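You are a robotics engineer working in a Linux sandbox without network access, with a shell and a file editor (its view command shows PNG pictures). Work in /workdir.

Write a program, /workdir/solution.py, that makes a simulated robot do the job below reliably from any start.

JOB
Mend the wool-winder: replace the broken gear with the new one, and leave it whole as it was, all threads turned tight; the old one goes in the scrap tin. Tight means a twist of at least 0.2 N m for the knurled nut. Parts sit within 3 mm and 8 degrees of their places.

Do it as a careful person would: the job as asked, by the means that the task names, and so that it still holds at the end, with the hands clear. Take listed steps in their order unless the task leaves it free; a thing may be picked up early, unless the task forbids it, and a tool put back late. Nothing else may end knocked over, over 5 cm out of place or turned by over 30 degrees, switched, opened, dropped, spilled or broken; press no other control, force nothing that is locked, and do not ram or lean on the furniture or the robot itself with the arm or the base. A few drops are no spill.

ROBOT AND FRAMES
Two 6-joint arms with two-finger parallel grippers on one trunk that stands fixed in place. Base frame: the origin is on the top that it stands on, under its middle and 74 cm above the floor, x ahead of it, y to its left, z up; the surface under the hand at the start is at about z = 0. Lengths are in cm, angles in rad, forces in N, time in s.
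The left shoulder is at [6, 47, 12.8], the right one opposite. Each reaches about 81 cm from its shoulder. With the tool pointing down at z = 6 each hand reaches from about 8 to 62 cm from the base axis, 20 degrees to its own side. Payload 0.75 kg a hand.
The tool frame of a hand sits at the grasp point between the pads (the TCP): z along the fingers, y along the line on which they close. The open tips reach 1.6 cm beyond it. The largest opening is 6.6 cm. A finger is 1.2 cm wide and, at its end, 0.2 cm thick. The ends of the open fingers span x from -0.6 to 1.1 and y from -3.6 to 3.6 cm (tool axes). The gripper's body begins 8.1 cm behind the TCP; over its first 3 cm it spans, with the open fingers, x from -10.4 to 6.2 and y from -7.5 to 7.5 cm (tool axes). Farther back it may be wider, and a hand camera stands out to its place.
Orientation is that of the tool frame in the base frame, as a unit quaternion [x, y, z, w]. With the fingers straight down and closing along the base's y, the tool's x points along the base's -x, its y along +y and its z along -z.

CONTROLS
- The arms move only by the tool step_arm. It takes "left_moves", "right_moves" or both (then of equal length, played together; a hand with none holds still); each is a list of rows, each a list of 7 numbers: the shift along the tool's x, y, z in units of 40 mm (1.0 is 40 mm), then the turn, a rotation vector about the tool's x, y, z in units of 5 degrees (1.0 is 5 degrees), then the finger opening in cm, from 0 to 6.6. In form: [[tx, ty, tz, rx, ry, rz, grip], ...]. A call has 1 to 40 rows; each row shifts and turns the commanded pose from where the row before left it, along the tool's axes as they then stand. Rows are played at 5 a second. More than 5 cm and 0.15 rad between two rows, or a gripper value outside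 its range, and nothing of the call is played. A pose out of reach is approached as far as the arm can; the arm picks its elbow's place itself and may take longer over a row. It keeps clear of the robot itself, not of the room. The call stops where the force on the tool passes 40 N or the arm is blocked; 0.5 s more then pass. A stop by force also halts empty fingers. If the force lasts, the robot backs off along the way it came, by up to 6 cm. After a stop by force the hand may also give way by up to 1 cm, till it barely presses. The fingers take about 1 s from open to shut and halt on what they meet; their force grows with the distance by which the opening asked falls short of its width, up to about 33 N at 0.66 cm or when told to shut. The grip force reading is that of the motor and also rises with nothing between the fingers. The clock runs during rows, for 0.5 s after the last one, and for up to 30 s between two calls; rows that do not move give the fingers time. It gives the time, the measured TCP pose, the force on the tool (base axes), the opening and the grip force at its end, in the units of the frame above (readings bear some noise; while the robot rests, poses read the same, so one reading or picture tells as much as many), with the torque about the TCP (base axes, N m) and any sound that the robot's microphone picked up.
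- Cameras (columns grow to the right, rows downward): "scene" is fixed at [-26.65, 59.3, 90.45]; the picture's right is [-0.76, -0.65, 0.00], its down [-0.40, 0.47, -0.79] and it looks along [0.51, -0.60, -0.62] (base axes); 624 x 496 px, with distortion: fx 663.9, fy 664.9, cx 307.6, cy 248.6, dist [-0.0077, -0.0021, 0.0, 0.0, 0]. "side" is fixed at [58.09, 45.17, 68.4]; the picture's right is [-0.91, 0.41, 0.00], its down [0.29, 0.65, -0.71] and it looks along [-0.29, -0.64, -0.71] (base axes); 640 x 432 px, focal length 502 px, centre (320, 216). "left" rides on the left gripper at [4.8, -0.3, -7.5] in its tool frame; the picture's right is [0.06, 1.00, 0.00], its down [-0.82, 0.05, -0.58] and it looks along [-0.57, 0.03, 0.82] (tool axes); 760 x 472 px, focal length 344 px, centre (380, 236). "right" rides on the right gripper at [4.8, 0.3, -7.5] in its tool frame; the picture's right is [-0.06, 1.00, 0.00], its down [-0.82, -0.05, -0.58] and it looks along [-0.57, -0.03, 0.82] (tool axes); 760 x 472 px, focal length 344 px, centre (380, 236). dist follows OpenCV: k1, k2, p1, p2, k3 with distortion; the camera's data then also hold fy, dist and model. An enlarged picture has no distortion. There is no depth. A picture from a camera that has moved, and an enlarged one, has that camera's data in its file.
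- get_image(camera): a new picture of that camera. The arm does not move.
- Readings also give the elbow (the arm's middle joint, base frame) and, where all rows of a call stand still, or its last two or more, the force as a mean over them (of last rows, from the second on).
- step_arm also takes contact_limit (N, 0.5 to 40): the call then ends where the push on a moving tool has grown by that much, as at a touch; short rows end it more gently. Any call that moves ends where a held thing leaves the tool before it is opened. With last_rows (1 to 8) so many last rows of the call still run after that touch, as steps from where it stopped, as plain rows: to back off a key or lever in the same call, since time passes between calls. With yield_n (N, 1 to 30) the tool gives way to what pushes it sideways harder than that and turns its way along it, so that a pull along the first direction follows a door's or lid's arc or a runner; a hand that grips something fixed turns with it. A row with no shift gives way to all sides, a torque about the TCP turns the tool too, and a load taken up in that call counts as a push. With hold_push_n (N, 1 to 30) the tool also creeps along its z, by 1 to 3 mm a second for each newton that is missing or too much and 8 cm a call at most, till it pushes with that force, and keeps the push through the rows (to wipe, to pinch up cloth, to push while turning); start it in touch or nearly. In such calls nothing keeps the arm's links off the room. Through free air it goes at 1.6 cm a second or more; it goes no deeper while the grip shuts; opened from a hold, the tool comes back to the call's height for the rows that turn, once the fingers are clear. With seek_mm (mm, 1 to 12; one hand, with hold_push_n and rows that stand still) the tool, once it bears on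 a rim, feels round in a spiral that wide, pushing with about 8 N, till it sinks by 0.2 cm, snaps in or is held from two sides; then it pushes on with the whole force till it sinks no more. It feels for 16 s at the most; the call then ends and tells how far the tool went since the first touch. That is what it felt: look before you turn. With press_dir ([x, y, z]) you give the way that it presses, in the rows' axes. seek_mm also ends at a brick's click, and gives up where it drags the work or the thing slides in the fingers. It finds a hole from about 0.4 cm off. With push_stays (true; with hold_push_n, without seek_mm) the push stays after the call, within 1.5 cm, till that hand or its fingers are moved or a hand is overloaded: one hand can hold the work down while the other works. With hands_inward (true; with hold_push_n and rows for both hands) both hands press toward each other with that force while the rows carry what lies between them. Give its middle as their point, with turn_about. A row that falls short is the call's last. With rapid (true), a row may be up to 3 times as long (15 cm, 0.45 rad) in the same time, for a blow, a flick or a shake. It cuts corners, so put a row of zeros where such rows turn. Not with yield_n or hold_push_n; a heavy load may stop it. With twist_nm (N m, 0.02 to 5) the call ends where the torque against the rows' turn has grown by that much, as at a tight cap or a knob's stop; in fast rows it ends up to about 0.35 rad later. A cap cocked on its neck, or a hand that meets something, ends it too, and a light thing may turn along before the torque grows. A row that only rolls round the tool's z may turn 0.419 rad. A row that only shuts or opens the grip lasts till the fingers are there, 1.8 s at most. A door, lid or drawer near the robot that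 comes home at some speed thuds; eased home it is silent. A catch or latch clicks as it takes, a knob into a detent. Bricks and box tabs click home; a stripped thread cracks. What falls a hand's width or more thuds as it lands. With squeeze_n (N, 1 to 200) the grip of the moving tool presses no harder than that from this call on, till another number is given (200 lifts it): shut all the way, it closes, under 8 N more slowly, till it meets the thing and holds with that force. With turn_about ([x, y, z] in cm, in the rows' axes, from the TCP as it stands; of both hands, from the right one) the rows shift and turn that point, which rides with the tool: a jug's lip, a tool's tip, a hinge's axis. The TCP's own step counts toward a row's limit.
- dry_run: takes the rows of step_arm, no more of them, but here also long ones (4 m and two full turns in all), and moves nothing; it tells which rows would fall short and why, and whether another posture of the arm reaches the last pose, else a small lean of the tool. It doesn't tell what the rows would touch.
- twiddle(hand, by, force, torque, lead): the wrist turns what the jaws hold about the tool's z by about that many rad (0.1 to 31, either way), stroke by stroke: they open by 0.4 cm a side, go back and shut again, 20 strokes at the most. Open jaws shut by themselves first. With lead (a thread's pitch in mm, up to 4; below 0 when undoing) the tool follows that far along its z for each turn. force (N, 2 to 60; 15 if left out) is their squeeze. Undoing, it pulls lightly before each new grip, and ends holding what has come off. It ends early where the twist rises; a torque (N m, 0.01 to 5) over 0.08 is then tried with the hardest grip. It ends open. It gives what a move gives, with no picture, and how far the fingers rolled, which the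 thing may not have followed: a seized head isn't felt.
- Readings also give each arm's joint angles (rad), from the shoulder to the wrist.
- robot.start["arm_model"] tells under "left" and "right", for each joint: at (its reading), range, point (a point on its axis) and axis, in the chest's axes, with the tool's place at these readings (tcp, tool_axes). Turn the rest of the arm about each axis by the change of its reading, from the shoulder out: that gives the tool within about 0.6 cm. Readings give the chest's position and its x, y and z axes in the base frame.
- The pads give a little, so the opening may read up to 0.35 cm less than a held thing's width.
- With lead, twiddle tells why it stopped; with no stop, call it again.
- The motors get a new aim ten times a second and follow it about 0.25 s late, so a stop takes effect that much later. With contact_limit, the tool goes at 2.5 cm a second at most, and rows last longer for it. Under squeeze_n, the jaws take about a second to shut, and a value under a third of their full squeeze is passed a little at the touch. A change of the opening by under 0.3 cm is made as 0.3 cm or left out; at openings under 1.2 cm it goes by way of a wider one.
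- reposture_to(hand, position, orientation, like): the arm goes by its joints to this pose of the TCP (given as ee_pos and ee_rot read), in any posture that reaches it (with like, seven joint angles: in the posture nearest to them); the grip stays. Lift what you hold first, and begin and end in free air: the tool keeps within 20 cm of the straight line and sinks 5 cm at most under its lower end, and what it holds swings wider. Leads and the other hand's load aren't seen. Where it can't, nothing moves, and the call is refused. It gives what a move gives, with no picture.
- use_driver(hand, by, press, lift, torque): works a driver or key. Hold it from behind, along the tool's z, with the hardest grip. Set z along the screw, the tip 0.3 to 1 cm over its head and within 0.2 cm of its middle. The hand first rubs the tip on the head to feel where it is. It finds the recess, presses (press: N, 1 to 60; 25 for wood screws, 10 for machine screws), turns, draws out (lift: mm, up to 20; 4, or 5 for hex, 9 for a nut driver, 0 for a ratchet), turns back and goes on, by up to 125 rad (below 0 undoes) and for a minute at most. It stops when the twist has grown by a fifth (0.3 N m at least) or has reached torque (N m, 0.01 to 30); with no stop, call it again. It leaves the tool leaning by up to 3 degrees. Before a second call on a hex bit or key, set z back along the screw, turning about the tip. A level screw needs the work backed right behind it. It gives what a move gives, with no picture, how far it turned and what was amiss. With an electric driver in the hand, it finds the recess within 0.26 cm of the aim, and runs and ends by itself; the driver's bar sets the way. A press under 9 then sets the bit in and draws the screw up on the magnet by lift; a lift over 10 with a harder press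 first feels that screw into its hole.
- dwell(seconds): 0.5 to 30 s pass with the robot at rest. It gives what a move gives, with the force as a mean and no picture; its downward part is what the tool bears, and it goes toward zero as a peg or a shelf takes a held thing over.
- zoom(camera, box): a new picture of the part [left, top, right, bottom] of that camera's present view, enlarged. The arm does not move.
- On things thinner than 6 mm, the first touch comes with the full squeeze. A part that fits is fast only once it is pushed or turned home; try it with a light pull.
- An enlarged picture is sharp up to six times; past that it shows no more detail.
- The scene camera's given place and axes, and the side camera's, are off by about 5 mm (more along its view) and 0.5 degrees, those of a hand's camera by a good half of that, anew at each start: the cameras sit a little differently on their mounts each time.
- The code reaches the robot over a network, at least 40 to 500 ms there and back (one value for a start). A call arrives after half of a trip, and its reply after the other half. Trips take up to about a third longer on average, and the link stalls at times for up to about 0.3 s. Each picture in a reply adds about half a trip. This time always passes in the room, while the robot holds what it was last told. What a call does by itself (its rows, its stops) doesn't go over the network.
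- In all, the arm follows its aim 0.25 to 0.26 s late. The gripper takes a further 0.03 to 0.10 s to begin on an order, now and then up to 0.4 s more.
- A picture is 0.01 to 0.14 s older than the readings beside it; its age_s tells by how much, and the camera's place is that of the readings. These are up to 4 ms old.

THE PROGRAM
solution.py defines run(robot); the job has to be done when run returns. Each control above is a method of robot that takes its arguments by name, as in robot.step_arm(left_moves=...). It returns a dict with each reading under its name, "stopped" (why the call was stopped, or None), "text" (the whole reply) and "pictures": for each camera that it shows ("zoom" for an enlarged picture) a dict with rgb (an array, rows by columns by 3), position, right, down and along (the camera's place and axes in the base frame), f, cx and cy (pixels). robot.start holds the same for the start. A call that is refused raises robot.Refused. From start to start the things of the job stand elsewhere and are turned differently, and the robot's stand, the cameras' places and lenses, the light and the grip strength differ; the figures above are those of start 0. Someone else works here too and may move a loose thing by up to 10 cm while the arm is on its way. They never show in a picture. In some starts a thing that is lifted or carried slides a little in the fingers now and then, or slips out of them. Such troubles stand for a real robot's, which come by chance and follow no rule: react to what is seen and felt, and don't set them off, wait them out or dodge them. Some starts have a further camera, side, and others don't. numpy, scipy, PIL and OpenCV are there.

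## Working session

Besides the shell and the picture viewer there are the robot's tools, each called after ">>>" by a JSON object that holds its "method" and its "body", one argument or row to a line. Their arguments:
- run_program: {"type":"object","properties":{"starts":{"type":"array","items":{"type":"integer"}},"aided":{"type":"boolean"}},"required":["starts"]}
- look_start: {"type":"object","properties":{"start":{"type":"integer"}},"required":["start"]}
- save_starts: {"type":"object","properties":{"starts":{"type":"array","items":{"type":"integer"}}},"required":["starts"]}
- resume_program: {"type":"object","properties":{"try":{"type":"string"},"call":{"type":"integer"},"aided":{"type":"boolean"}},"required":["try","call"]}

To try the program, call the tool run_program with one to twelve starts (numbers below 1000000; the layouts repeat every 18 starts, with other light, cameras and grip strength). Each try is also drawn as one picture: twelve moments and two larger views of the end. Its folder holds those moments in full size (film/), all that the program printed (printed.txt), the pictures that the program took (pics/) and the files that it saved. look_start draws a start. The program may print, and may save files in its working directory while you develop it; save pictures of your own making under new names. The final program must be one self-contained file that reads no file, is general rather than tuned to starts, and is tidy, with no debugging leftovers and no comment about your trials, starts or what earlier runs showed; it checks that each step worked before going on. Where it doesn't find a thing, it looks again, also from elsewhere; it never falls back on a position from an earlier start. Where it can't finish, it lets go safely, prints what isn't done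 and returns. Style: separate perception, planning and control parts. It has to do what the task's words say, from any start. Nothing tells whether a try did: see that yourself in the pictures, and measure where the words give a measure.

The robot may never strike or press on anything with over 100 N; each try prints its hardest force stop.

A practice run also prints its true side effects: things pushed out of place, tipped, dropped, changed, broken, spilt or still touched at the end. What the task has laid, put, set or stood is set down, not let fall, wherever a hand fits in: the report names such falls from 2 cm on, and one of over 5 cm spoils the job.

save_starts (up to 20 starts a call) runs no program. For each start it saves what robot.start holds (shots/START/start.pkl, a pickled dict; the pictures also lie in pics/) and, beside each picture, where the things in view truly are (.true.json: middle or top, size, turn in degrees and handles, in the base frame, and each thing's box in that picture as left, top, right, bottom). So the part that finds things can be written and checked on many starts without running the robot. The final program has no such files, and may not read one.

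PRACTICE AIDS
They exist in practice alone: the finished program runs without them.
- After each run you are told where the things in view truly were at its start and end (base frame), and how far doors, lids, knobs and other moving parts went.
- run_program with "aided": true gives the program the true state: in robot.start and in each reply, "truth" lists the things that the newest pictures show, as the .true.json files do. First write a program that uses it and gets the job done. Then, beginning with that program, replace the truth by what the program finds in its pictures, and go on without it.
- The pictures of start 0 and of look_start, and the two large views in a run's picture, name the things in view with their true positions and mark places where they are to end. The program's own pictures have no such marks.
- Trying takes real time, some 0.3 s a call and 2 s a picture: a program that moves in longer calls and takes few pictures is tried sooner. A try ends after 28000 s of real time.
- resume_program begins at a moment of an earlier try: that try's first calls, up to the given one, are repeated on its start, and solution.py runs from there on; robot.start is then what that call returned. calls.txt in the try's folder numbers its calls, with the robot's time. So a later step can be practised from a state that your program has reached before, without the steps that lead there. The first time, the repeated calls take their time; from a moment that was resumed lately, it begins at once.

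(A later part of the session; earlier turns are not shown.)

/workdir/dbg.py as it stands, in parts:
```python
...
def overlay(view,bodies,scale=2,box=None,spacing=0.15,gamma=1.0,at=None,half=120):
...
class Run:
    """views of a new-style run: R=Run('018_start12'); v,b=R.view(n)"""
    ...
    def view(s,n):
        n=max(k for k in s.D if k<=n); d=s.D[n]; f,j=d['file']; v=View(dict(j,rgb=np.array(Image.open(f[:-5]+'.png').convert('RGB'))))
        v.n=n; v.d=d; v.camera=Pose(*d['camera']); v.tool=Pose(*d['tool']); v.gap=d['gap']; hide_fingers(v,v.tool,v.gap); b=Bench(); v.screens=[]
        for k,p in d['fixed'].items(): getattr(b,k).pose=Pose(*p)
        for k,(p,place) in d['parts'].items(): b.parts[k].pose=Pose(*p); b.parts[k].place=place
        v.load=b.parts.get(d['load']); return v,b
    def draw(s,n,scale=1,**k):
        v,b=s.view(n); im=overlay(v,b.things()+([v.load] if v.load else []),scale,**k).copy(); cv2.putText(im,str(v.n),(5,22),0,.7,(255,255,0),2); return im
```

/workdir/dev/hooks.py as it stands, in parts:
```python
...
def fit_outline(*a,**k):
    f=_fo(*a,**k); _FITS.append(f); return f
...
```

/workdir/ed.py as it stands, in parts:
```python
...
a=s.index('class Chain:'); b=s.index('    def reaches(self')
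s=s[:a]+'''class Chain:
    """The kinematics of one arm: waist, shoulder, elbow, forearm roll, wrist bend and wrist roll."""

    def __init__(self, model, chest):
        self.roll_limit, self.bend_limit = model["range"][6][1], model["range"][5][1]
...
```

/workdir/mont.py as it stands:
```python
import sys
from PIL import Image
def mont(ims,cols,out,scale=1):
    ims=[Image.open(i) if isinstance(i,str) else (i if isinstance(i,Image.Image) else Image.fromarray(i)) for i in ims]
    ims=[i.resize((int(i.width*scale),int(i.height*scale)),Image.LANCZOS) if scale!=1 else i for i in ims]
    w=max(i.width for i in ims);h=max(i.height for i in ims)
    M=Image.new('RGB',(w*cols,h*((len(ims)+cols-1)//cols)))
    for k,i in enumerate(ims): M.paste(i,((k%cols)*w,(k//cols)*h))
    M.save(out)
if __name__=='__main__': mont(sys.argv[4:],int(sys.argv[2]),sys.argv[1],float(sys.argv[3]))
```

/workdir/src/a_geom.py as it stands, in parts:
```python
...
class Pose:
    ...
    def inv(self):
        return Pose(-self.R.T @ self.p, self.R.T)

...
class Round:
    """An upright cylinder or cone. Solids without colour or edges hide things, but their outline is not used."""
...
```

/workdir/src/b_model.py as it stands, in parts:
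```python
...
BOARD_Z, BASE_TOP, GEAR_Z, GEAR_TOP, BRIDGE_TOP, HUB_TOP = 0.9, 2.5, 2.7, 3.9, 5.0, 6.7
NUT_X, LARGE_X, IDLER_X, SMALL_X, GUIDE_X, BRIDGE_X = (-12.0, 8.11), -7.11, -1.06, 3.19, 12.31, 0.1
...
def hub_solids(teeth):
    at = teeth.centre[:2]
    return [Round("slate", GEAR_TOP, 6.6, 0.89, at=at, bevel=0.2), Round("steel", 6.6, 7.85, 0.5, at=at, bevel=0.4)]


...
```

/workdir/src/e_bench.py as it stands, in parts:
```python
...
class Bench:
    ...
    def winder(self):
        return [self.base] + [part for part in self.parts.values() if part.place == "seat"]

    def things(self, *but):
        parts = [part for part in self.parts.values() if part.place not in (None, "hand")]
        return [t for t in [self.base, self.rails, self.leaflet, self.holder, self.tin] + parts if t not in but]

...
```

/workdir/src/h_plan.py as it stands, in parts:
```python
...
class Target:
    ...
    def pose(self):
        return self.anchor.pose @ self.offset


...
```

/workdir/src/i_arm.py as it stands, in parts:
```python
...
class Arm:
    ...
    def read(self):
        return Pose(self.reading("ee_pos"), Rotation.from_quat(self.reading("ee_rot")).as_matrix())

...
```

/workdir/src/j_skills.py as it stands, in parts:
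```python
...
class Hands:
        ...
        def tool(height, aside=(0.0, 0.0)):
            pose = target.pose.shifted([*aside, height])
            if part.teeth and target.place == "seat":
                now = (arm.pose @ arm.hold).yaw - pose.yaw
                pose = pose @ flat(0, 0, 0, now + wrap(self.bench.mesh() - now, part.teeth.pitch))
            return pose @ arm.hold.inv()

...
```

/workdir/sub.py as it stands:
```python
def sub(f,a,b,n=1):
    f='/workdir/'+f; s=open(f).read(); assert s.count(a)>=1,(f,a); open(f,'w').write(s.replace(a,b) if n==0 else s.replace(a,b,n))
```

```bash
cd /workdir && ls runs | tail -3 && sed -n '1,/STEP ("crank.s nut., .tight/p' runs/022_start3/log.txt | grep -v "load \[" | sed -E 's/\[[^]]*\] \[[^]]*\] \[[^]]*\] est-true/est-true/' | cut -c1-190 | head -130
```

```text
020_start3
021_start3
022_start3
#487 STEP ('bridge', 'seat')
#487  take bridge from board left pitch 0 -> seat [26.16 19.    4.2 ]
#488    travel l [31.93 -0.38  5.31] top 9.7 miss [-0.22  0.11  0.61] t 606.5
#489    locate bridge True [1.00/298] [31.72 -0.29  0.85] est-true [-0.01 -0.06 -0.04] true_in_W [19.79  4.01  1.3 ] yaw 86/85 tilt 1/0
#492    settle 3 [ 0.09 -0.09  0.25] 1.0deg
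#493    locate bridge True [1.00/297] [31.74 -0.29  0.85] est-true [-0.   -0.04 -0.04] true_in_W [19.79  4.01  1.3 ] yaw 86/85 tilt 1/0
#499    settle 6 [-0.08 -0.02  0.12] 0.4deg
#500    locate bridge True [1.00/295] [31.76 -0.3   0.87] est-true [ 0.01 -0.02 -0.02] true_in_W [19.79  4.01  1.3 ] yaw 86/85 tilt 0/0
#502    slide l -1.16 True 2 moved [ 0.01 -0.04 -1.23] push 0 F [  8.2 -16.1   1.9] gap 4.95
#503    grip 0.0 3.12 33.4 [ 3.7 -6.7  0.3]
#505    slide l 1.60 True 2 moved [ 0.14 -0.29  1.71] push 0 F [-4.8  8.9 -3.9] gap 3.12
#506  put bridge seat
#507    travel l [26.19 18.71 11.71] top 11.7 miss [ 0.16 -0.27 -0.14] t 624.9
#508    fix l [1.00/98] est-true [-0.03  0.07 -0.01] true_in_W [ 0.32  0.17 10.3 ] yaw -1/-1 tilt 1/1 base [26.15 19.1 ] -85.3 
#509    settle 1 [-0.08 -0.01 -0.03] 0.5deg
#510    fix l [1.00/97] est-true [-0.05  0.06 -0.02] true_in_W [ 0.1  -0.01  8.9 ] yaw -0/-1 tilt 0/1  
#511    fix l [1.00/97] est-true [-0.08  0.04 -0.05] true_in_W [ 0.1  -0.01  8.9 ] yaw -0/-1 tilt 0/1  
#517    settle 6 [ 0.08  0.01 -0.  ] 0.3deg
#518    fix l [1.00/91] est-true [-0.13  0.    0.01] true_in_W [ 0.19 -0.12  7.4 ] yaw -0/-1 tilt 0/0  
#520    settle 2 [ 0.    0.02 -0.04] 0.6deg
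#521    fix l [1.00/94] est-true [-0.09  0.01  0.01] true_in_W [ 0.2  -0.02  7.4 ] yaw -0/-1 tilt 0/1  
#524    slide l -0.79 True 3 moved [ 0.07 -0.07 -0.71] push 0 F [-1.9  4.2  1.5] gap 3.12
#525    fix l [1.00/112] est-true [-0.15 -0.01  0.03] true_in_W [0.31 0.08 6.7 ] yaw -0/-1 tilt 1/1  
#529    slide l -2.90 False 4 moved [ 0.07  0.03 -0.27] push 4 F [-5.5  6.9  8.9] gap 3.12
#530    fix l [0.91/116] est-true [-0.05 -0.05 -0.05] true_in_W [0.22 0.18 6.5 ] yaw -0/-1 tilt 0/0  
#531    wiggle (0.3, 0.02) [ 0.02  0.   -0.01] [-3.6  4.3 10.2]
#536       push l -5.885064193922004 [ 0.   -0.02 -0.  ] [-3.   2.9 13.6]
#537       push l -6.4 [ 0.    0.   -0.01] [-5.   5.1 13.9]
#537    slide l -2.63 False 6 moved [-0.01  0.09 -0.87] push 6 F [-5.   5.1 13.9] gap 3.12
#538    fix l [0.93/152] est-true [-0.07  0.01 -0.01] true_in_W [0.11 0.09 5.6 ] yaw -0/-1 tilt 4/4  
#539    wiggle (0.5, 0.02) [ 0.01 -0.1  -0.03] [-2.  -0.7 18.6]
#540       push l -6.4 [0. 0. 0.] [-2.8  0.3 17.8]
#541       push l -8.0 [0. 0. 0.] [-2.5  2.  17.6]
#541    slide l -1.73 False 2 moved [0. 0. 0.] push 8 F [-2.5  2.  17.6] gap 3.12
#542    fix l [0.93/152] est-true [-0.06  0.02 -0.02] true_in_W [0.21 0.08 5.6 ] yaw -0/-1 tilt 4/4  
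#543    wiggle (0.7, 0.02) [ 0.   -0.01 -0.02] [-2.5 -1.9 23.3]
#544       push l -8.0 [0. 0. 0.] [-4.1  1.3 22. ]
#545       push l -9.6 [ 0.01 -0.   -0.  ] [-2.3  0.2 22.9]
#545    slide l -1.73 False 2 moved [ 0.01 -0.   -0.  ] push 10 F [-2.3  0.2 22.9] gap 3.12
#546    fix l [0.93/153] est-true [ 0.03 -0.09 -0.02] true_in_W [0.12 0.19 5.6 ] yaw -0/-1 tilt 4/4  
#550    slide l 1.99 True 4 moved [ 0.26 -0.01  2.47] push 0 F [ 0.3 -2.7 -6. ] gap 3.12
#551    fix l [0.97/107] est-true [ 0.03 -0.02  0.01] true_in_W [0.13 0.39 8.  ] yaw -0/-1 tilt 4/4  
#557    settle 6 [ 0.01 -0.02  0.03] 0.2deg
#558    fix l [0.96/97] est-true [-0.05 -0.09  0.02] true_in_W [0.11 0.09 7.3 ] yaw 0/0 tilt 0/1  
#560    slide l -0.71 True 2 moved [ 0.01  0.05 -0.77] push 0 F [ 1.7 -1.3  3.2] gap 3.12
#561    fix l [0.94/106] est-true [ 0.   -0.07  0.  ] true_in_W [0.01 0.1  6.6 ] yaw 0/0 tilt 0/1  
#569    slide l -2.81 False 8 moved [ 0.01  0.05 -2.01] push 4 F [-5.3  5.7 11.2] gap 3.12
#570    fix l [0.87/151 0.54/91 0.53/93] est-true [-0.05 -0.04 -0.01] true_in_W [0.01 0.1  4.6 ] yaw 0/0 tilt 0/0  
#570   release
#572    grip 4.45 4.41 0.0 [ 0.  -2.2 -0.8]
#573    slide l 1.40 True 1 moved [ 0.14 -0.15  1.51] push 0 F [ 0.  -0.4 -7.3] gap 4.41
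#574    fix l [0.95/475 0.90/200 1.00/272] [ 0.01  0.06 -0.02] [-0.11 -0.06  0.17] [ 0.5 -0.1  0.  -0.6  1.1 -8.2]   
#574    on_seat bridge True [0.89/244] h -0.02 est-true [ 0.08 -0.05 -0.02] true_in_W [0.01 0.1  4.6 ] yaw 0/0 tilt 0/0
#574 == checkpoint ('bridge', 'seat') time 680.6 cpu 3
#574 STEP ("crank's nut", 'seat')
#574  take crank's nut from board left pitch 0 -> seat [25.16 31.06  5.58]
#575    travel l [43.52 13.35  6.38] top 11.7 miss [ 0.11 -0.66  1.26] t 685.1
#576    locate crank's nut True [0.82/62] [43.71 13.45  0.94] est-true [-0.01  0.14 -0.01] true_in_W [ 7.09 16.88  1.6 ] yaw -94/-47 tilt 1/0
#580    settle 4 [ 0.04 -0.    0.18] 0.8deg
#581    locate crank's nut True [0.97/74] [43.61 13.48  0.93] est-true [-0.05  0.05 -0.02] true_in_W [ 7.09 16.88  1.6 ] yaw -94/-47 tilt 1/0
#584    slide l -1.49 True 3 moved [-0.07  0.01 -1.53] push 0 F [-3.   2.4  3.2] gap 4.41
#585    grip 0.0 2.46 33.4 [-3.4  2.6  2.7]
#588    slide l 1.70 True 3 moved [ 0.28 -0.25  2.22] push 0 F [-3.7  2.7 -4.9] gap 2.46
#589  put crank's nut seat
#590    travel l [25.15 31.02 10.03] top 10.9 miss [ 0.45 -0.23  0.48] t 702.8
#591    fix l [0.95/689 0.93/345 0.99/350] est-true [ 0.17 -0.02  0.1 ] true_in_W [-11.8    0.46   9.3 ] yaw -16/31 tilt 1/1  
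#592    settle 1 [-0.03 -0.13  0.23] 0.6deg
#593    fix l [0.95/580 0.94/303 0.99/282] est-true [ 0.07 -0.03  0.01] true_in_W [-12.23   0.09   6.7 ] yaw -15/33 tilt 0/1  
#599    settle 6 [-0.09 -0.04  0.02] 0.9deg
#600    fix l [0.96/600 0.95/312 0.99/292] est-true [ 0.11 -0.03  0.03] true_in_W [-12.13   0.09   6.9 ] yaw -15/32 tilt 1/1  
#606    settle 6 [-0.01 -0.03  0.03] 0.8deg
#607    fix l [0.96/599 0.94/309 0.99/293] est-true [ 0.1  -0.    0.02] true_in_W [-12.14  -0.01   6.9 ] yaw -15/32 tilt 1/1  
#609    slide l -0.71 True 2 moved [ 0.07 -0.11 -0.72] push 0 F [-6.2  3.4  7.2] gap 2.46
#610    fix l [0.96/565 0.93/296 0.99/270] est-true [ 0.01 -0.08  0.03] true_in_W [-11.93   0.07   6.2 ] yaw -16/32 tilt 0/0  
#613    slide l -0.80 False 3 moved [ 0.   -0.01 -0.01] push 4 F [-6.1  4.2 16.9] gap 2.46
#614    fix l [0.96/564 0.93/295 0.99/268] est-true [ 0.11 -0.01  0.03] true_in_W [-12.03   0.01   6.2 ] yaw -16/33 tilt 0/0  
#614   release
#616    grip 3.8 3.82 0.0 [ 5.  -5.3 -0.1]
#617    slide l 1.75 True 1 moved [ 0.26 -0.11  1.99] push 0 F [ 0.9  0.2 -6.7] gap 3.82
#618    fix l [0.96/873 0.95/495 0.97/375] [ 0.02 -0.01 -0.02] [-0.01  0.17  0.15] [ 0.5 -0.1  0.1 -0.7  1.2 -8.1]   
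#618    on_seat crank's nut True [1.00/76] h 0.69 est-true [0.05 0.09 0.13] true_in_W [-12.04  -0.09   6.2 ] yaw -16/33 tilt 0/0
#618 == checkpoint ("crank's nut", 'seat') time 724.8 cpu 5
#618 STEP ("guide's nut", 'seat')
#618  take guide's nut from board left pitch 0 -> seat [26.82 11.02  5.57]
#619    travel l [19.71 -6.16  5.55] top 11.6 miss [0.14 0.23 0.45] t 729.3
#620    locate guide's nut True [0.88/67] [19.81 -6.17  0.84] est-true [ 0.02 -0.03 -0.1 ] true_in_W [24.64 -8.39  1.6 ] yaw -5/20 tilt 0/0
#623    settle 3 [0.1  0.1  0.03] 0.2deg
#624    locate guide's nut True [0.97/74] [19.9  -6.15  0.8 ] est-true [ 0.01  0.07 -0.15] true_in_W [24.64 -8.39  1.6 ] yaw -5/20 tilt 0/0
#630    settle 6 [ 0.01 -0.03  0.28] 0.4deg
#631    locate guide's nut True [0.95/72] [19.87 -6.15  0.82] est-true [ 0.    0.04 -0.13] true_in_W [24.64 -8.39  1.6 ] yaw -5/20 tilt 0/0
#633    slide l -1.35 True 2 moved [-0.08  0.33 -1.61] push 0 F [  4.3 -17.2   4.8] gap 4.33
#634    grip 0.0 2.42 32.9 [-0.2 -4.   0. ]
#638       push l 5.5 [ 0.02 -0.02  0.25] [ 1.5 -6.4 -3.5]
#639       push l 5.02953785353264 [ 0.05 -0.01  0.17] [ 0.7 -2.7 -6.5]
#640       push l 5.02953785353264 [ 0.12 -0.15  0.53] [-0.8  6.  -5. ]
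#640    slide l 1.60 True 6 moved [0.28 0.02 1.91] push 5 F [-0.8  6.  -5. ] gap 2.42
#641  put guide's nut seat
#642    travel l [26.77 11.44  9.87] top 9.9 miss [ 0.12 -0.25 -0.54] t 749.3
#643    fix l [0.93/177 0.94/91 0.96/90] est-true [ 0.2   0.07 -0.02] true_in_W [8.13 0.08 8.4 ] yaw -16/10 tilt 2/2  
#649    settle 6 [-0.14 -0.15  0.05] 0.7deg
#650    fix l [0.96/199 0.93/91 0.99/109] est-true [ 0.04  0.09 -0.05] true_in_W [7.83 0.11 7.  ] yaw -15/12 tilt 1/1  
#654    settle 4 [0.04 0.03 0.03] 0.3deg
#655    fix l [0.99/200 0.98/92 1.00/108] est-true [ 0.    0.09 -0.03] true_in_W [ 8.11 -0.11  7.  ] yaw -15/12 tilt 0/1  
#659    slide l -0.73 False 4 moved [ 0.12 -0.02 -0.4 ] push 4 F [-4.4  6.9  7.1] gap 2.42
#660    fix l [0.99/199 1.00/91 0.99/108] est-true [ 0.02  0.06 -0.04] true_in_W [ 8.12 -0.02  6.6 ] yaw -15/11 tilt 1/1  
#661    slide l 0.61 True 1 moved [ 0.05 -0.03  0.69] push 0 F [ 3.5 -6.3 -4. ] gap 2.42
#662    fix l [0.99/188 0.98/89 1.00/99] est-true [0.05 0.03 0.03] true_in_W [8.13 0.08 7.2 ] yaw -15/11 tilt 1/1  
#664    settle 2 [0.01 0.04 0.07] 0.4deg
#665    fix l [0.99/200 0.97/90 1.00/109] est-true [0.02 0.02 0.02] true_in_W [ 8.12 -0.02  6.9 ] yaw -15/11 tilt 0/1  
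#671    settle 6 [0.03 0.02 0.08] 0.3deg
#672    fix l [0.99/202 0.97/91 1.00/110] est-true [ 0.05  0.09 -0.03] true_in_W [ 8.01 -0.11  6.9 ] yaw -15/11 tilt 0/1  
#674    slide l -0.61 True 2 moved [ 0.03 -0.01 -0.6 ] push 0 F [ 2.6 -3.1  3.3] gap 2.42
#675    fix l [1.00/201 0.98/88 1.00/112] est-true [-0.04 -0.09  0.07] true_in_W [8.13 0.08 6.2 ] yaw -15/11 tilt 1/0  
#678    slide l -0.85 False 3 moved [ 0.    0.01 -0.01] push 4 F [-2.4  3.5  7.4] gap 2.42
#679    fix l [0.98/199 0.98/87 0.99/112] est-true [-0.04 -0.09  0.05] true_in_W [8.13 0.08 6.2 ] yaw -15/11 tilt 0/0  
#679   release
#681    grip 3.8 3.82 0.1 [-2.5  6.1 -3.1]
#682    slide l 1.75 True 1 moved [ 0.05 -0.21  1.97] push 0 F [ 0.4  0.5 -6.8] gap 3.82
#683    fix l [0.96/311 0.98/177 0.94/134] [ 0.02  0.   -0.  ] [-0.14  0.09 -0.01] [ 0.6 -0.1  0.1 -0.8  1.2 -8.1]   
#683    on_seat guide's nut True [0.99/75] h 0.60 est-true [-0.02 -0.09  0.05] true_in_W [8.13 0.08 6.2 ] yaw -15/10 tilt 0/0
#683 == checkpoint ("guide's nut", 'seat') time 780.4 cpu 7
#683 STEP ("crank's nut", 'tight')
```

```bash
cd /workdir && sed -n '/STEP ("crank.s nut., .tight/,$p' runs/022_start3/log.txt | sed -E 's/(fix . \[[^]]*\]) \[[^]]*\] \[[^]]*\] \[[^]]*\]/\1/' | cut -c1-170 | head -175
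```

```text
#683 STEP ("crank's nut", 'tight')
#683   tighten
#684    travel l [25.16 31.05 10.52] top 11.7 miss [ 0.55 -0.35  0.35] t 788.8
#685    fix l [0.95/296 0.93/219 1.00/76]   
#685    on_seat crank's nut True [0.99/75] h 0.67 est-true [-0.06 -0.01  0.11] true_in_W [-11.93   0.     6.2 ] yaw -16/33 tilt 0/0
#687    settle 2 [-0.11  0.11 -0.05] 0.3deg
#688    fix l [0.94/268 0.92/201 1.00/68]   
#688    on_seat crank's nut True [1.00/76] h 0.66 est-true [-0.06 -0.01  0.1 ] true_in_W [-11.93   0.     6.2 ] yaw -16/33 tilt 0/0
#690    settle 2 [-0.03 -0.01  0.  ] 0.6deg
#691    fix l [0.95/263 0.92/197 1.00/65]   
#691    on_seat crank's nut True [1.00/76] h 0.65 est-true [-0.07 -0.01  0.09] true_in_W [-11.93   0.     6.2 ] yaw -16/33 tilt 0/0
#693    slide l -1.64 True 2 moved [-0.01 -0.02 -1.59] push 0 F [ 0.9 -0.9  5.2] gap 3.51
#694    fix l [0.92/244 0.90/186 0.87/48]   
#694    on_seat crank's nut True [0.99/75] h 0.65 est-true [-0.06 -0.    0.09] true_in_W [-11.93   0.     6.2 ] yaw -16/33 tilt 0/0
#695    grip 0.0 2.54 7.3 [ 0.4 -0.3  6. ]
#696    roll -2.31 False lag -0.009 twist -0.00 [-0.4  0.4  2.6] 2.54 5.3
#697    grip 3.6 3.63 0.1 [0.1 0.4 2.6]
#698    roll 2.77 False lag -0.028 twist -0.01 [-3.3  1.9 -0.1] 3.63 0.0
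#699    fix l [0.87/232 0.86/183 0.88/49]   
#699    on_seat crank's nut True [1.00/76] h 0.62 est-true [-0.07 -0.01  0.06] true_in_W [-11.93   0.     6.2 ] yaw -16/111 tilt 0/0
#700    grip 0.0 2.5 9.2 [-0.8  3.7  0.8]
#701    roll -2.30 False lag -0.005 twist -0.00 [0.9 0.6 0.9] 2.5 8.5
#702    grip 3.6 3.59 0.0 [ 1.3 -0.5  3.2]
#703    roll 2.77 False lag -0.026 twist 0.03 [-0.4 -0.4  0.6] 3.59 0.0
#704    fix l [0.83/221 0.80/213 0.83/176 0.80/44]   
#704    on_seat crank's nut True [0.96/73] h 0.59 est-true [-0.07 -0.15  0.13] true_in_W [-11.93   0.15   6.1 ] yaw -16/179 tilt 0/0
#708    settle 4 [-0.03  0.02 -0.01] 0.5deg
#709    grip 0.0 2.5 9.5 [-1.2  1.2 -0.1]
#710    roll -2.30 False lag 0.003 twist 0.09 [-0.7 -0.7 -1.4] 2.5 9.3
#711    grip 3.6 3.59 0.0 [-0.1 -0.2  0.2]
#712    roll 2.78 False lag -0.018 twist 0.05 [ 0.9  1.8 -1.3] 3.59 0.0
#713    fix l [0.77/203 0.76/202 0.78/164 0.69/37]   
#713    on_seat crank's nut True [0.97/74] h 0.57 est-true [-0.06 -0.05  0.21] true_in_W [-11.94   0.05   6.  ] yaw -16/-111 tilt 0/0
#715    settle 2 [0.06 0.01 0.04] 0.4deg
#716    grip 0.0 2.54 9.0 [-1.9  4.1  0.6]
#717    roll -2.30 False lag 0.001 twist -0.02 [ 2.3  1.2 -0.1] 2.5 8.7
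#718    grip 3.6 3.63 0.1 [-3.   3.9 -2.4]
#719    roll 2.77 False lag -0.026 twist -0.06 [-1.6  1.  -0.5] 3.63 0.1
#720    fix l [0.70/189 0.53/145 0.60/162 0.69/184 0.64/139 0.98/55]   
#720    on_seat crank's nut True [0.99/75] h 0.35 est-true [-0.06 -0.16  0.08] true_in_W [-11.93   0.15   5.9 ] yaw -16/-44 tilt 0/0
#722    settle 2 [ 0.04  0.01 -0.  ] 0.2deg
#723    grip 0.0 2.5 8.5 [-0.1  2.6  0. ]
#724    roll -2.30 False lag -0.005 twist -0.03 [-0.1  1.4  0.6] 2.5 8.5
#725    grip 3.6 3.63 0.0 [-2.2  3.9 -0.8]
#726    roll 2.78 False lag -0.024 twist 0.03 [-0.5  0.9  0.8] 3.63 0.1
#727    fix l [0.85/229 0.84/178 0.89/49]   
#727    on_seat crank's nut True [0.99/75] h 0.32 est-true [-0.05 -0.06  0.16] true_in_W [-11.94   0.05   5.8 ] yaw -16/25 tilt 0/0
#728    settle 1 [ 0.06 -0.01 -0.02] 0.3deg
#729    grip 0.0 2.54 5.3 [-4.1  4.9 -0.1]
#730    roll -2.30 False lag 0.003 twist 0.04 [-1.5  0.2  0.5] 2.57 5.4
#731    grip 3.6 3.55 0.1 [-2.4  1.6 -1.1]
#732    roll 2.77 False lag -0.025 twist -0.04 [-0.2 -1.   0. ] 3.55 0.0
#733    fix l [0.75/201 0.82/223 0.81/175 0.88/49]   
#733    on_seat crank's nut True [0.99/75] h 0.27 est-true [-0.05 -0.06  0.11] true_in_W [-11.94   0.05   5.8 ] yaw -16/95 tilt 0/0
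#734    settle 1 [0.02 0.08 0.  ] 0.5deg
#735    grip 0.0 2.5 9.0 [-4.2  3.9  0.6]
#736    roll -2.29 False lag 0.010 twist 0.05 [-0.1  3.  -0.4] 2.5 9.0
#737    grip 3.6 3.63 0.1 [-3.2  2.7  1.1]
#738    roll 2.78 False lag -0.019 twist -0.01 [-2.7  2.   0.4] 3.63 0.1
#739    fix l [0.70/194 0.54/147 0.54/151 0.71/195 0.69/152 0.95/52]   
#739    on_seat crank's nut True [0.95/72] h 0.18 est-true [-0.05 -0.07  0.12] true_in_W [-11.94   0.05   5.7 ] yaw -16/166 tilt 0/0
#742    settle 3 [0.01 0.02 0.04] 0.8deg
#743    grip 0.0 2.57 5.6 [-4.6  1.9 -0.7]
#744    roll -2.29 False lag 0.014 twist 0.11 [ 0.2 -0.1  1. ] 2.57 5.6
#745    grip 3.6 3.55 0.1 [-3.5  1.9 -2.3]
#746    roll 2.78 False lag -0.019 twist 0.02 [-1.5  2.  -0.2] 3.55 0.0
#747    fix l [0.84/226 0.83/224 0.81/175 0.93/51]   
#747    on_seat crank's nut True [0.99/75] h 0.15 est-true [-0.06 -0.17  0.19] true_in_W [-11.93   0.15   5.6 ] yaw -16/32 tilt 0/0
#750    settle 3 [-0.09  0.02 -0.01] 0.3deg
#751    grip 0.0 2.57 6.2 [-3.2  0.3  0.4]
#752    !! step_arm {'twist_nm': 0.1} | stopped in row 9 (left hand): the torque grew by the amount asked; the commanded pose is now the measured one | 
#752    roll -0.21 True lag 0.000 twist -0.03 [0.3 1.1 0.9] 1.01 1.0
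#753    grip 0.0 0.0 25.9 [1.9 3.1 3. ]
#753    TROUBLE in grip the fingers have missed the crank's nut []
#753 RECOVER () {'set_down': False}
#755    travel l [25.25 31.67 13.75] top 13.8 miss [-0.12  0.12 -0.3 ] t 900.9
#755   tighten
#756    travel l [25.14 31.05 10.05] top 13.5 miss [ 0.09 -0.23  0.78] t 906.0
#757    fix l [0.09/27 0.07/22 0.10/30 0.13/37 0.38/129 0.90/240 0.91/242]  base [26.9  18.65] -89.2 
#757    on_seat crank's nut True [0.95/72] h 0.11 est-true [0.01 0.05 0.15] true_in_W [-12.    -0.07   5.6 ] yaw -16/31 tilt 0/0
#760    settle 3 [0.13 0.07 0.01] 0.4deg
#761    fix l [0.89/247 0.87/186 0.97/62]   
#761    on_seat crank's nut True [0.99/75] h 0.07 est-true [0.01 0.05 0.11] true_in_W [-12.    -0.07   5.6 ] yaw -16/31 tilt 0/0
#762    settle 1 [ 0.05  0.02 -0.03] 0.3deg
#763    fix l [0.90/249 0.88/187 1.00/63]   
#763    on_seat crank's nut True [1.00/76] h 0.06 est-true [0.01 0.06 0.1 ] true_in_W [-12.    -0.07   5.6 ] yaw -16/31 tilt 0/0
#765    slide l -1.67 True 2 moved [ 0.1   0.01 -1.59] push 0 F [ 0.  -0.9  4.2] gap 3.59
#766    fix l [0.85/222 0.90/235 0.90/188 0.78/40]   
#766    on_seat crank's nut True [0.96/73] h 0.05 est-true [0.01 0.06 0.09] true_in_W [-12.    -0.07   5.6 ] yaw -16/31 tilt 0/0
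#767    grip 0.0 2.54 5.6 [-0.2 -0.6  4. ]
#768    roll -2.28 False lag 0.022 twist -0.00 [ 0.2 -1.   2.2] 2.54 5.2
#769    grip 3.6 3.63 0.1 [-0.2 -0.4  1.1]
#770    roll 2.80 False lag -0.003 twist -0.00 [ 0.4 -0.7  1.9] 3.63 0.1
#771    fix l [0.83/235 0.86/242 0.81/183 0.96/55]   
#771    on_seat crank's nut True [0.93/71] h 0.05 est-true [0.01 0.06 0.09] true_in_W [-12.    -0.07   5.6 ] yaw -16/28 tilt 0/0
#773    settle 2 [ 0.01 -0.   -0.08] 0.3deg
#774    grip 0.0 2.5 9.2 [0.2 0.  2.6]
#775    !! step_arm {'twist_nm': 0.1} | stopped in row 2 (left hand): the torque grew by the amount asked; the commanded pose is now the measured one | 
#775    roll 2.67 True lag 0.000 twist -0.02 [ 2.7 -2.   1.9] 2.57 7.5
#776    grip 0.0 2.5 30.6 [-0.9  0.6 -2.4]
#777    roll 2.67 False lag 0.027 twist 0.21 [-1.3  0.4 -3. ] 2.5 30.6
#778    roll 2.66 False lag 0.035 twist 0.34 [-0.7  0.6 -0.5] 2.5 30.1
#780    grip 3.6 3.59 0.1 [ 2.3 -3.5 -1.1]
#781    slide l 1.75 True 1 moved [-0.14  0.16  1.75] push 0 F [ 0.1 -1.2 -7. ] gap 3.59
#782    fix l [0.90/244 0.87/184 0.98/60]   
#782    on_seat crank's nut True [0.97/74] h 0.05 est-true [0.01 0.07 0.09] true_in_W [-12.    -0.07   5.6 ] yaw -16/28 tilt 0/0
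#782 == checkpoint ("crank's nut", 'tight') time 934.7 cpu 13
#782 STEP ("guide's nut", 'tight')
#782   tighten
#783    travel l [27.01 10.54 10.51] top 11.1 miss [0.45 0.3  0.49] t 937.5
#784    fix l [0.95/776 0.96/479 0.97/310]   
#784    on_seat guide's nut True [0.95/72] h 0.59 est-true [0.01 0.05 0.03] true_in_W [ 8.1  -0.06  6.2 ] yaw -15/10 tilt 0/0
#787    settle 3 [ 0.03 -0.08  0.31] 0.4deg
#788    fix l [0.97/777 0.96/467 0.97/308]   
#788    on_seat guide's nut True [1.00/76] h 0.60 est-true [0.01 0.06 0.05] true_in_W [ 8.1  -0.06  6.2 ] yaw -15/10 tilt 0/0
#793    settle 5 [ 0.    0.04 -0.01] 0.4deg
#794    fix l [0.96/786 0.96/473 0.98/321]   
#794    on_seat guide's nut True [1.00/76] h 0.59 est-true [0.01 0.06 0.04] true_in_W [ 8.1  -0.06  6.2 ] yaw -15/10 tilt 0/0
#796    slide l -1.75 True 2 moved [-0.03  0.09 -1.75] push 0 F [ 2.8 -4.9  3.6] gap 3.59
#797    fix l [0.94/674 0.92/381 0.96/291]   
#797    on_seat guide's nut True [0.95/72] h 0.59 est-true [0.01 0.06 0.04] true_in_W [ 8.1  -0.06  6.2 ] yaw -15/10 tilt 0/0
#798    grip 0.0 2.57 5.6 [ 2.3 -3.1  2.7]
#799    roll -2.27 False lag 0.027 twist 0.02 [ 3.1 -2.6  2.8] 2.57 5.3
#800    grip 3.6 3.55 0.0 [ 1.4 -2.6  1.8]
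#801    roll 2.80 False lag 0.000 twist -0.01 [ 1.9 -3.1  1.3] 3.55 0.1
#802    fix l [0.92/526 0.94/341 0.94/192]   
#802    on_seat guide's nut True [0.99/75] h 0.57 est-true [0.01 0.06 0.02] true_in_W [ 8.1  -0.06  6.2 ] yaw -15/89 tilt 0/0
#805    settle 3 [0.01 0.05 0.  ] 0.7deg
#806    grip 0.0 2.5 9.1 [-1.1  4.2 -0.2]
#807    roll -2.28 False lag 0.019 twist -0.00 [-0.9  4.4 -0.5] 2.5 9.1
#808    grip 3.6 3.59 0.1 [-2.8  6.  -1.8]
#809    roll 2.81 False lag 0.011 twist 0.02 [-1.4  4.   0.3] 3.59 0.0
#810    fix l [0.91/523 0.93/337 0.96/202]   
#810    on_seat guide's nut True [0.99/75] h 0.52 est-true [-0.   -0.03  0.07] true_in_W [8.1  0.04 6.1 ] yaw -15/167 tilt 0/0
#812    settle 2 [-0.03 -0.02 -0.03] 0.8deg
#813    grip 0.0 2.5 8.8 [ 1.6 -2.3  0.4]
#814    roll -2.27 False lag 0.027 twist 0.00 [ 1.2 -2.  -0.1] 2.5 8.8
#815    grip 3.6 3.59 0.1 [0.4 0.3 0.4]
#816    roll 2.80 False lag 0.005 twist 0.02 [-0.1 -0.7 -0.4] 3.59 0.0
#817    fix l [0.93/538 0.93/343 0.95/202]   
#817    on_seat guide's nut True [1.00/76] h 0.49 est-true [-0.01 -0.03  0.14] true_in_W [8.1  0.04 6.  ] yaw -15/-125 tilt 0/0
#818    grip 0.0 2.5 9.1 [-3.   5.3  0.2]
#819    roll -2.27 False lag 0.026 twist -0.02 [-0.3  2.   0.7] 2.5 8.8
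#820    grip 3.6 3.63 0.1 [ 1.2 -0.3  0.1]
#821    roll 2.80 False lag 0.003 twist 0.02 [-1.1  0.6 -1.6] 3.63 0.0
#822    fix l [0.90/530 0.90/336 0.88/190]   
#822    on_seat guide's nut True [0.96/73] h 0.41 est-true [-0.    0.07  0.16] true_in_W [ 8.1  -0.06  5.9 ] yaw -15/-57 tilt 0/0
#824    settle 2 [0.05 0.02 0.04] 0.7deg
#825    grip 0.0 2.5 8.4 [-2.4  4.2  0.3]
#826    roll -2.27 False lag 0.028 twist 0.06 [-3.4  5.9 -0.1] 2.5 8.3
#827    grip 3.6 3.59 0.1 [-2.7  4.1  0.3]
#828    roll 2.81 False lag 0.011 twist -0.03 [-0.2  2.5  0.4] 3.59 0.2
#829    fix l [0.89/503 0.89/323 0.89/183]   
#829    on_seat guide's nut True [0.93/71] h 0.33 est-true [-0.01  0.08  0.18] true_in_W [ 8.1  -0.06  5.8 ] yaw -15/12 tilt 0/0
#831    settle 2 [-0.04  0.03  0.02] 0.9deg
#832    grip 0.0 2.5 8.9 [ 1.2 -0.7 -0.1]
#833    roll -2.27 False lag 0.028 twist 0.06 [-0.4  1.7  0.1] 2.5 8.9
#834    grip 3.6 3.63 0.0 [-1.2  3.2 -0.1]
#835    roll 2.80 False lag 0.000 twist -0.03 [-3.3  4.1 -1.9] 3.63 0.0
#836    fix l [0.87/498 0.90/323 0.95/198]   
#836    on_seat guide's nut True [0.92/70] h 0.24 est-true [ 0.09 -0.03  0.09] true_in_W [8.   0.04 5.8 ] yaw -15/80 tilt 0/0
#837    grip 0.0 2.5 8.5 [ 1.8 -0.8  0.3]
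#838    roll -2.27 False lag 0.031 twist 0.03 [ 0.1  2.9 -0.4] 2.5 8.6
#839    grip 3.6 3.59 0.0 [ 0.1 -1.2  0.8]
#840    roll 2.81 False lag 0.008 twist 0.01 [ 0.8 -0.9  0.2] 3.59 0.1
#841    fix l [0.90/514 0.89/320 0.95/201]   
#841    on_seat guide's nut True [0.93/71] h 0.15 est-true [-0.01 -0.03  0.1 ] true_in_W [8.1  0.04 5.7 ] yaw -15/149 tilt 0/0
#844    settle 3 [-0.06 -0.04 -0.11] 0.5deg
#845    grip 0.0 2.57 4.7 [-1.1  2.4  0.4]
#846    roll -2.27 False lag 0.030 twist 0.12 [-0.4 -0.2 -0.3] 2.54 4.8
#847    grip 3.6 3.63 0.0 [-0.1 -0.5  0.6]
#848    roll 2.80 False lag 0.004 twist 0.02 [-2.9  5.8 -2. ] 3.63 0.1
#849    fix l [0.93/529 0.94/337 0.95/202]   
#849    on_seat guide's nut True [0.95/72] h 0.10 est-true [-0.01 -0.03  0.05] true_in_W [8.1  0.04 5.7 ] yaw -15/14 tilt 0/0
#850    settle 1 [ 0.01  0.03 -0.  ] 0.6deg
```

```bash
cd /workdir && sed -n '/^#850/,$p' runs/022_start3/log.txt | sed -E 's/(fix . \[[^]]*\]) \[[^]]*\] \[[^]]*\] \[[^]]*\]/\1/' | cut -c1-200 | grep -v "on_seat\|settle" | head -45; python3 -c "
from dbg import *
R=Run('022_start3')
mont([R.draw(k) for k in (694,720,739,747)],2,'v/a.png',1)
"
```

```text
#851    grip 0.0 2.54 8.9 [-1.8  3.5  1.8]
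#852    !! step_arm {'twist_nm': 0.1} | stopped in row 7 (left hand): the torque grew by the amount asked; the commanded pose is now the measured one | 
#852    roll 0.65 True lag 0.000 twist 0.03 [1.1 0.9 1.5] 1.83 0.9
#853    grip 0.0 0.0 25.7 [-2.8  3.1 -0.1]
#853    TROUBLE in grip the fingers have missed the guide's nut []
#853 RECOVER () {'set_down': False}
#855    travel l [26.24 10.56 13.63] top 13.6 miss [-0.35  0.1  -0.95] t 1047.3
#855   tighten
#856    travel l [27.03 10.56 10.01] top 12.7 miss [-0.23 -0.21  0.92] t 1051.1
#857    fix l [0.66/518 0.98/749 0.96/465 0.97/283]  base [27.5  18.32] -87.7 
#861    fix l [0.96/780 0.95/461 0.97/319]   
#868    fix l [0.96/772 0.95/453 0.98/318]   
#870    slide l -1.79 True 2 moved [-0.09  0.32 -2.05] push 0 F [ 2.8 -3.7  3.3] gap 3.59
#871    fix l [0.93/620 0.93/367 0.93/258]   
#875    grip 0.0 2.5 9.1 [ 0.8 -0.4 -0.4]
#876    !! step_arm {'twist_nm': 0.1} | stopped in row 8 (left hand): the held thing left the tool; the commanded pose is now the measured one | 
#876    roll 0.15 True lag 0.000 twist -0.04 [ 1.1 -1.9  1.1] 1.25 0.2
#877    grip 0.0 0.0 23.4 [ 1.3 -1.9  0.5]
#877    TROUBLE in grip the fingers have missed the guide's nut []
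#877 RECOVER () {'set_down': True}
#879    travel l [27.63 10.45 13.42] top 13.4 miss [-0.08  0.11 -0.89] t 1074.2
#879   tighten
#880    travel l [27.84 10.22  9.96] top 12.5 miss [-0.06 -0.21  0.91] t 1078.8
#881    fix l [0.29/241 0.97/739 0.97/470 0.99/267]  base [28.39 17.37] -84.8 
#884    fix l [0.95/739 0.94/427 0.97/316]   
#886    slide l -1.40 True 2 moved [-0.14  0.01 -1.48] push 0 F [-5.6 10.6 -1.4] gap 3.59
#887    fix l [0.94/634 0.92/367 0.96/269]   
#889    grip 0.0 2.54 9.0 [0.3 0.5 1.2]
#890    !! step_arm {'twist_nm': 0.1} | stopped in row 6 (left hand): the held thing left the tool; the commanded pose is now the measured one | 
#890    roll 0.57 True lag 0.000 twist 0.07 [1.4 0.  3.2] 1.44 2.4
#891    grip 0.0 0.0 26.0 [-2.7  5.6 -0.6]
#891    TROUBLE in grip the fingers have missed the guide's nut []
#891 RECOVER () {'set_down': False}
#891 Traceback (most recent call last):
  File "solution.py", line 2063, in drive
    step=job.steps[0]; log('STEP',step); job.do_next_step(); save(job,str(step)); count-=1
                                         ~~~~~~~~~~~~~~~~^^
  File "solution.py", line 1920, in do_next_step
    self.insist(self.hands.tighten, self.bench.parts[name])
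    ~~~~~~~~~~~^^^^^^^^^^^^^^^^^^^^^^^^^^^^^^^^^^^^^^^^^^^^
  File "solution.py", line 1844, in insist
    self.recover(set_down=attempt % 2 == 0)
    ~~~~~~~~~~~~^^^^^^^^^^^^^^^^^^^^^^^^^^^
  File "solution.py", line 2057, in rec
    if seen[0]>patience: raise KeyboardInterrupt
```

View /workdir/v/a.png

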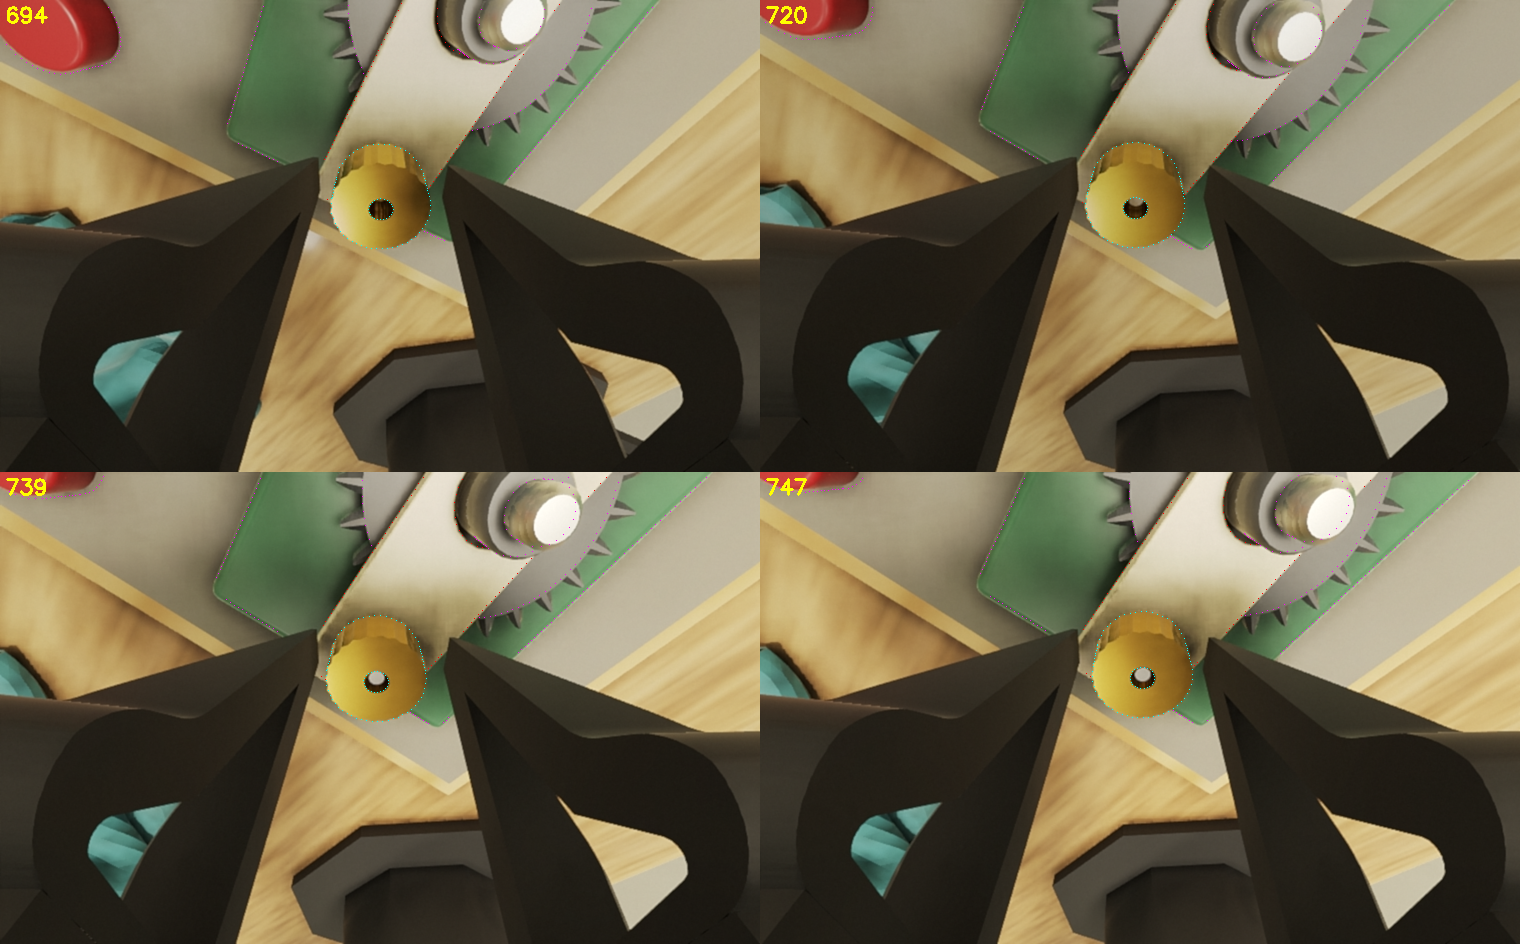

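```bash
cd /workdir
cat > ed.py <<'E'
exec(open('/workdir/sub.py').read())
sub('src/b_model.py','''    return [Round("slate", GEAR_TOP, 6.6, 0.89, at=at, bevel=0.2), Round("steel", 6.6, 7.85, 0.5, at=at, bevel=0.4)]''',
'''    return [Round("slate", GEAR_TOP, 6.6, 0.89, at=at, bevel=0.2), Round("steel", 6.6, 7.5, 0.5, at=at),
            Round("steel", 7.5, 7.8, 0.5, 0.38, at=at)]''')
E
python3 ed.py; python3 -c "
from dbg import *
ims=[]
for run,n,x in (('022_start3',694,LARGE_X),('022_start3',739,LARGE_X),('022_start3',802,SMALL_X),('022_start3',574,SMALL_X),('020_start3',487,SMALL_X),('022_start3',618,LARGE_X),('022_start3',797,SMALL_X),('022_start3',643,SMALL_X)):
    R=Run(run); v,b=R.view(n); w=[t for t in b.winder() if t is not b.parts['bridge']]
    f=fit_outline(v,w,b.things(*w),(.2,.2,.2,.005,.005,.01),v.tool.p); v.camera=f.motion.inv()@v.camera; print(n,f.share,f.count)
    ims.append(overlay(v,b.things(),3,at=b.base.pose([x,0,7]),half=75))
mont(ims,4,'v/a.png',1)
"
```

```text
694 0.8899082568807339 194
739 0.7857142857142857 187
802 0.9162303664921466 350
574 0.9201680672268907 219
487 0.8688118811881188 351
618 0.9292196007259528 512
797 0.8873563218390804 386
643 0.8267716535433071 105
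```

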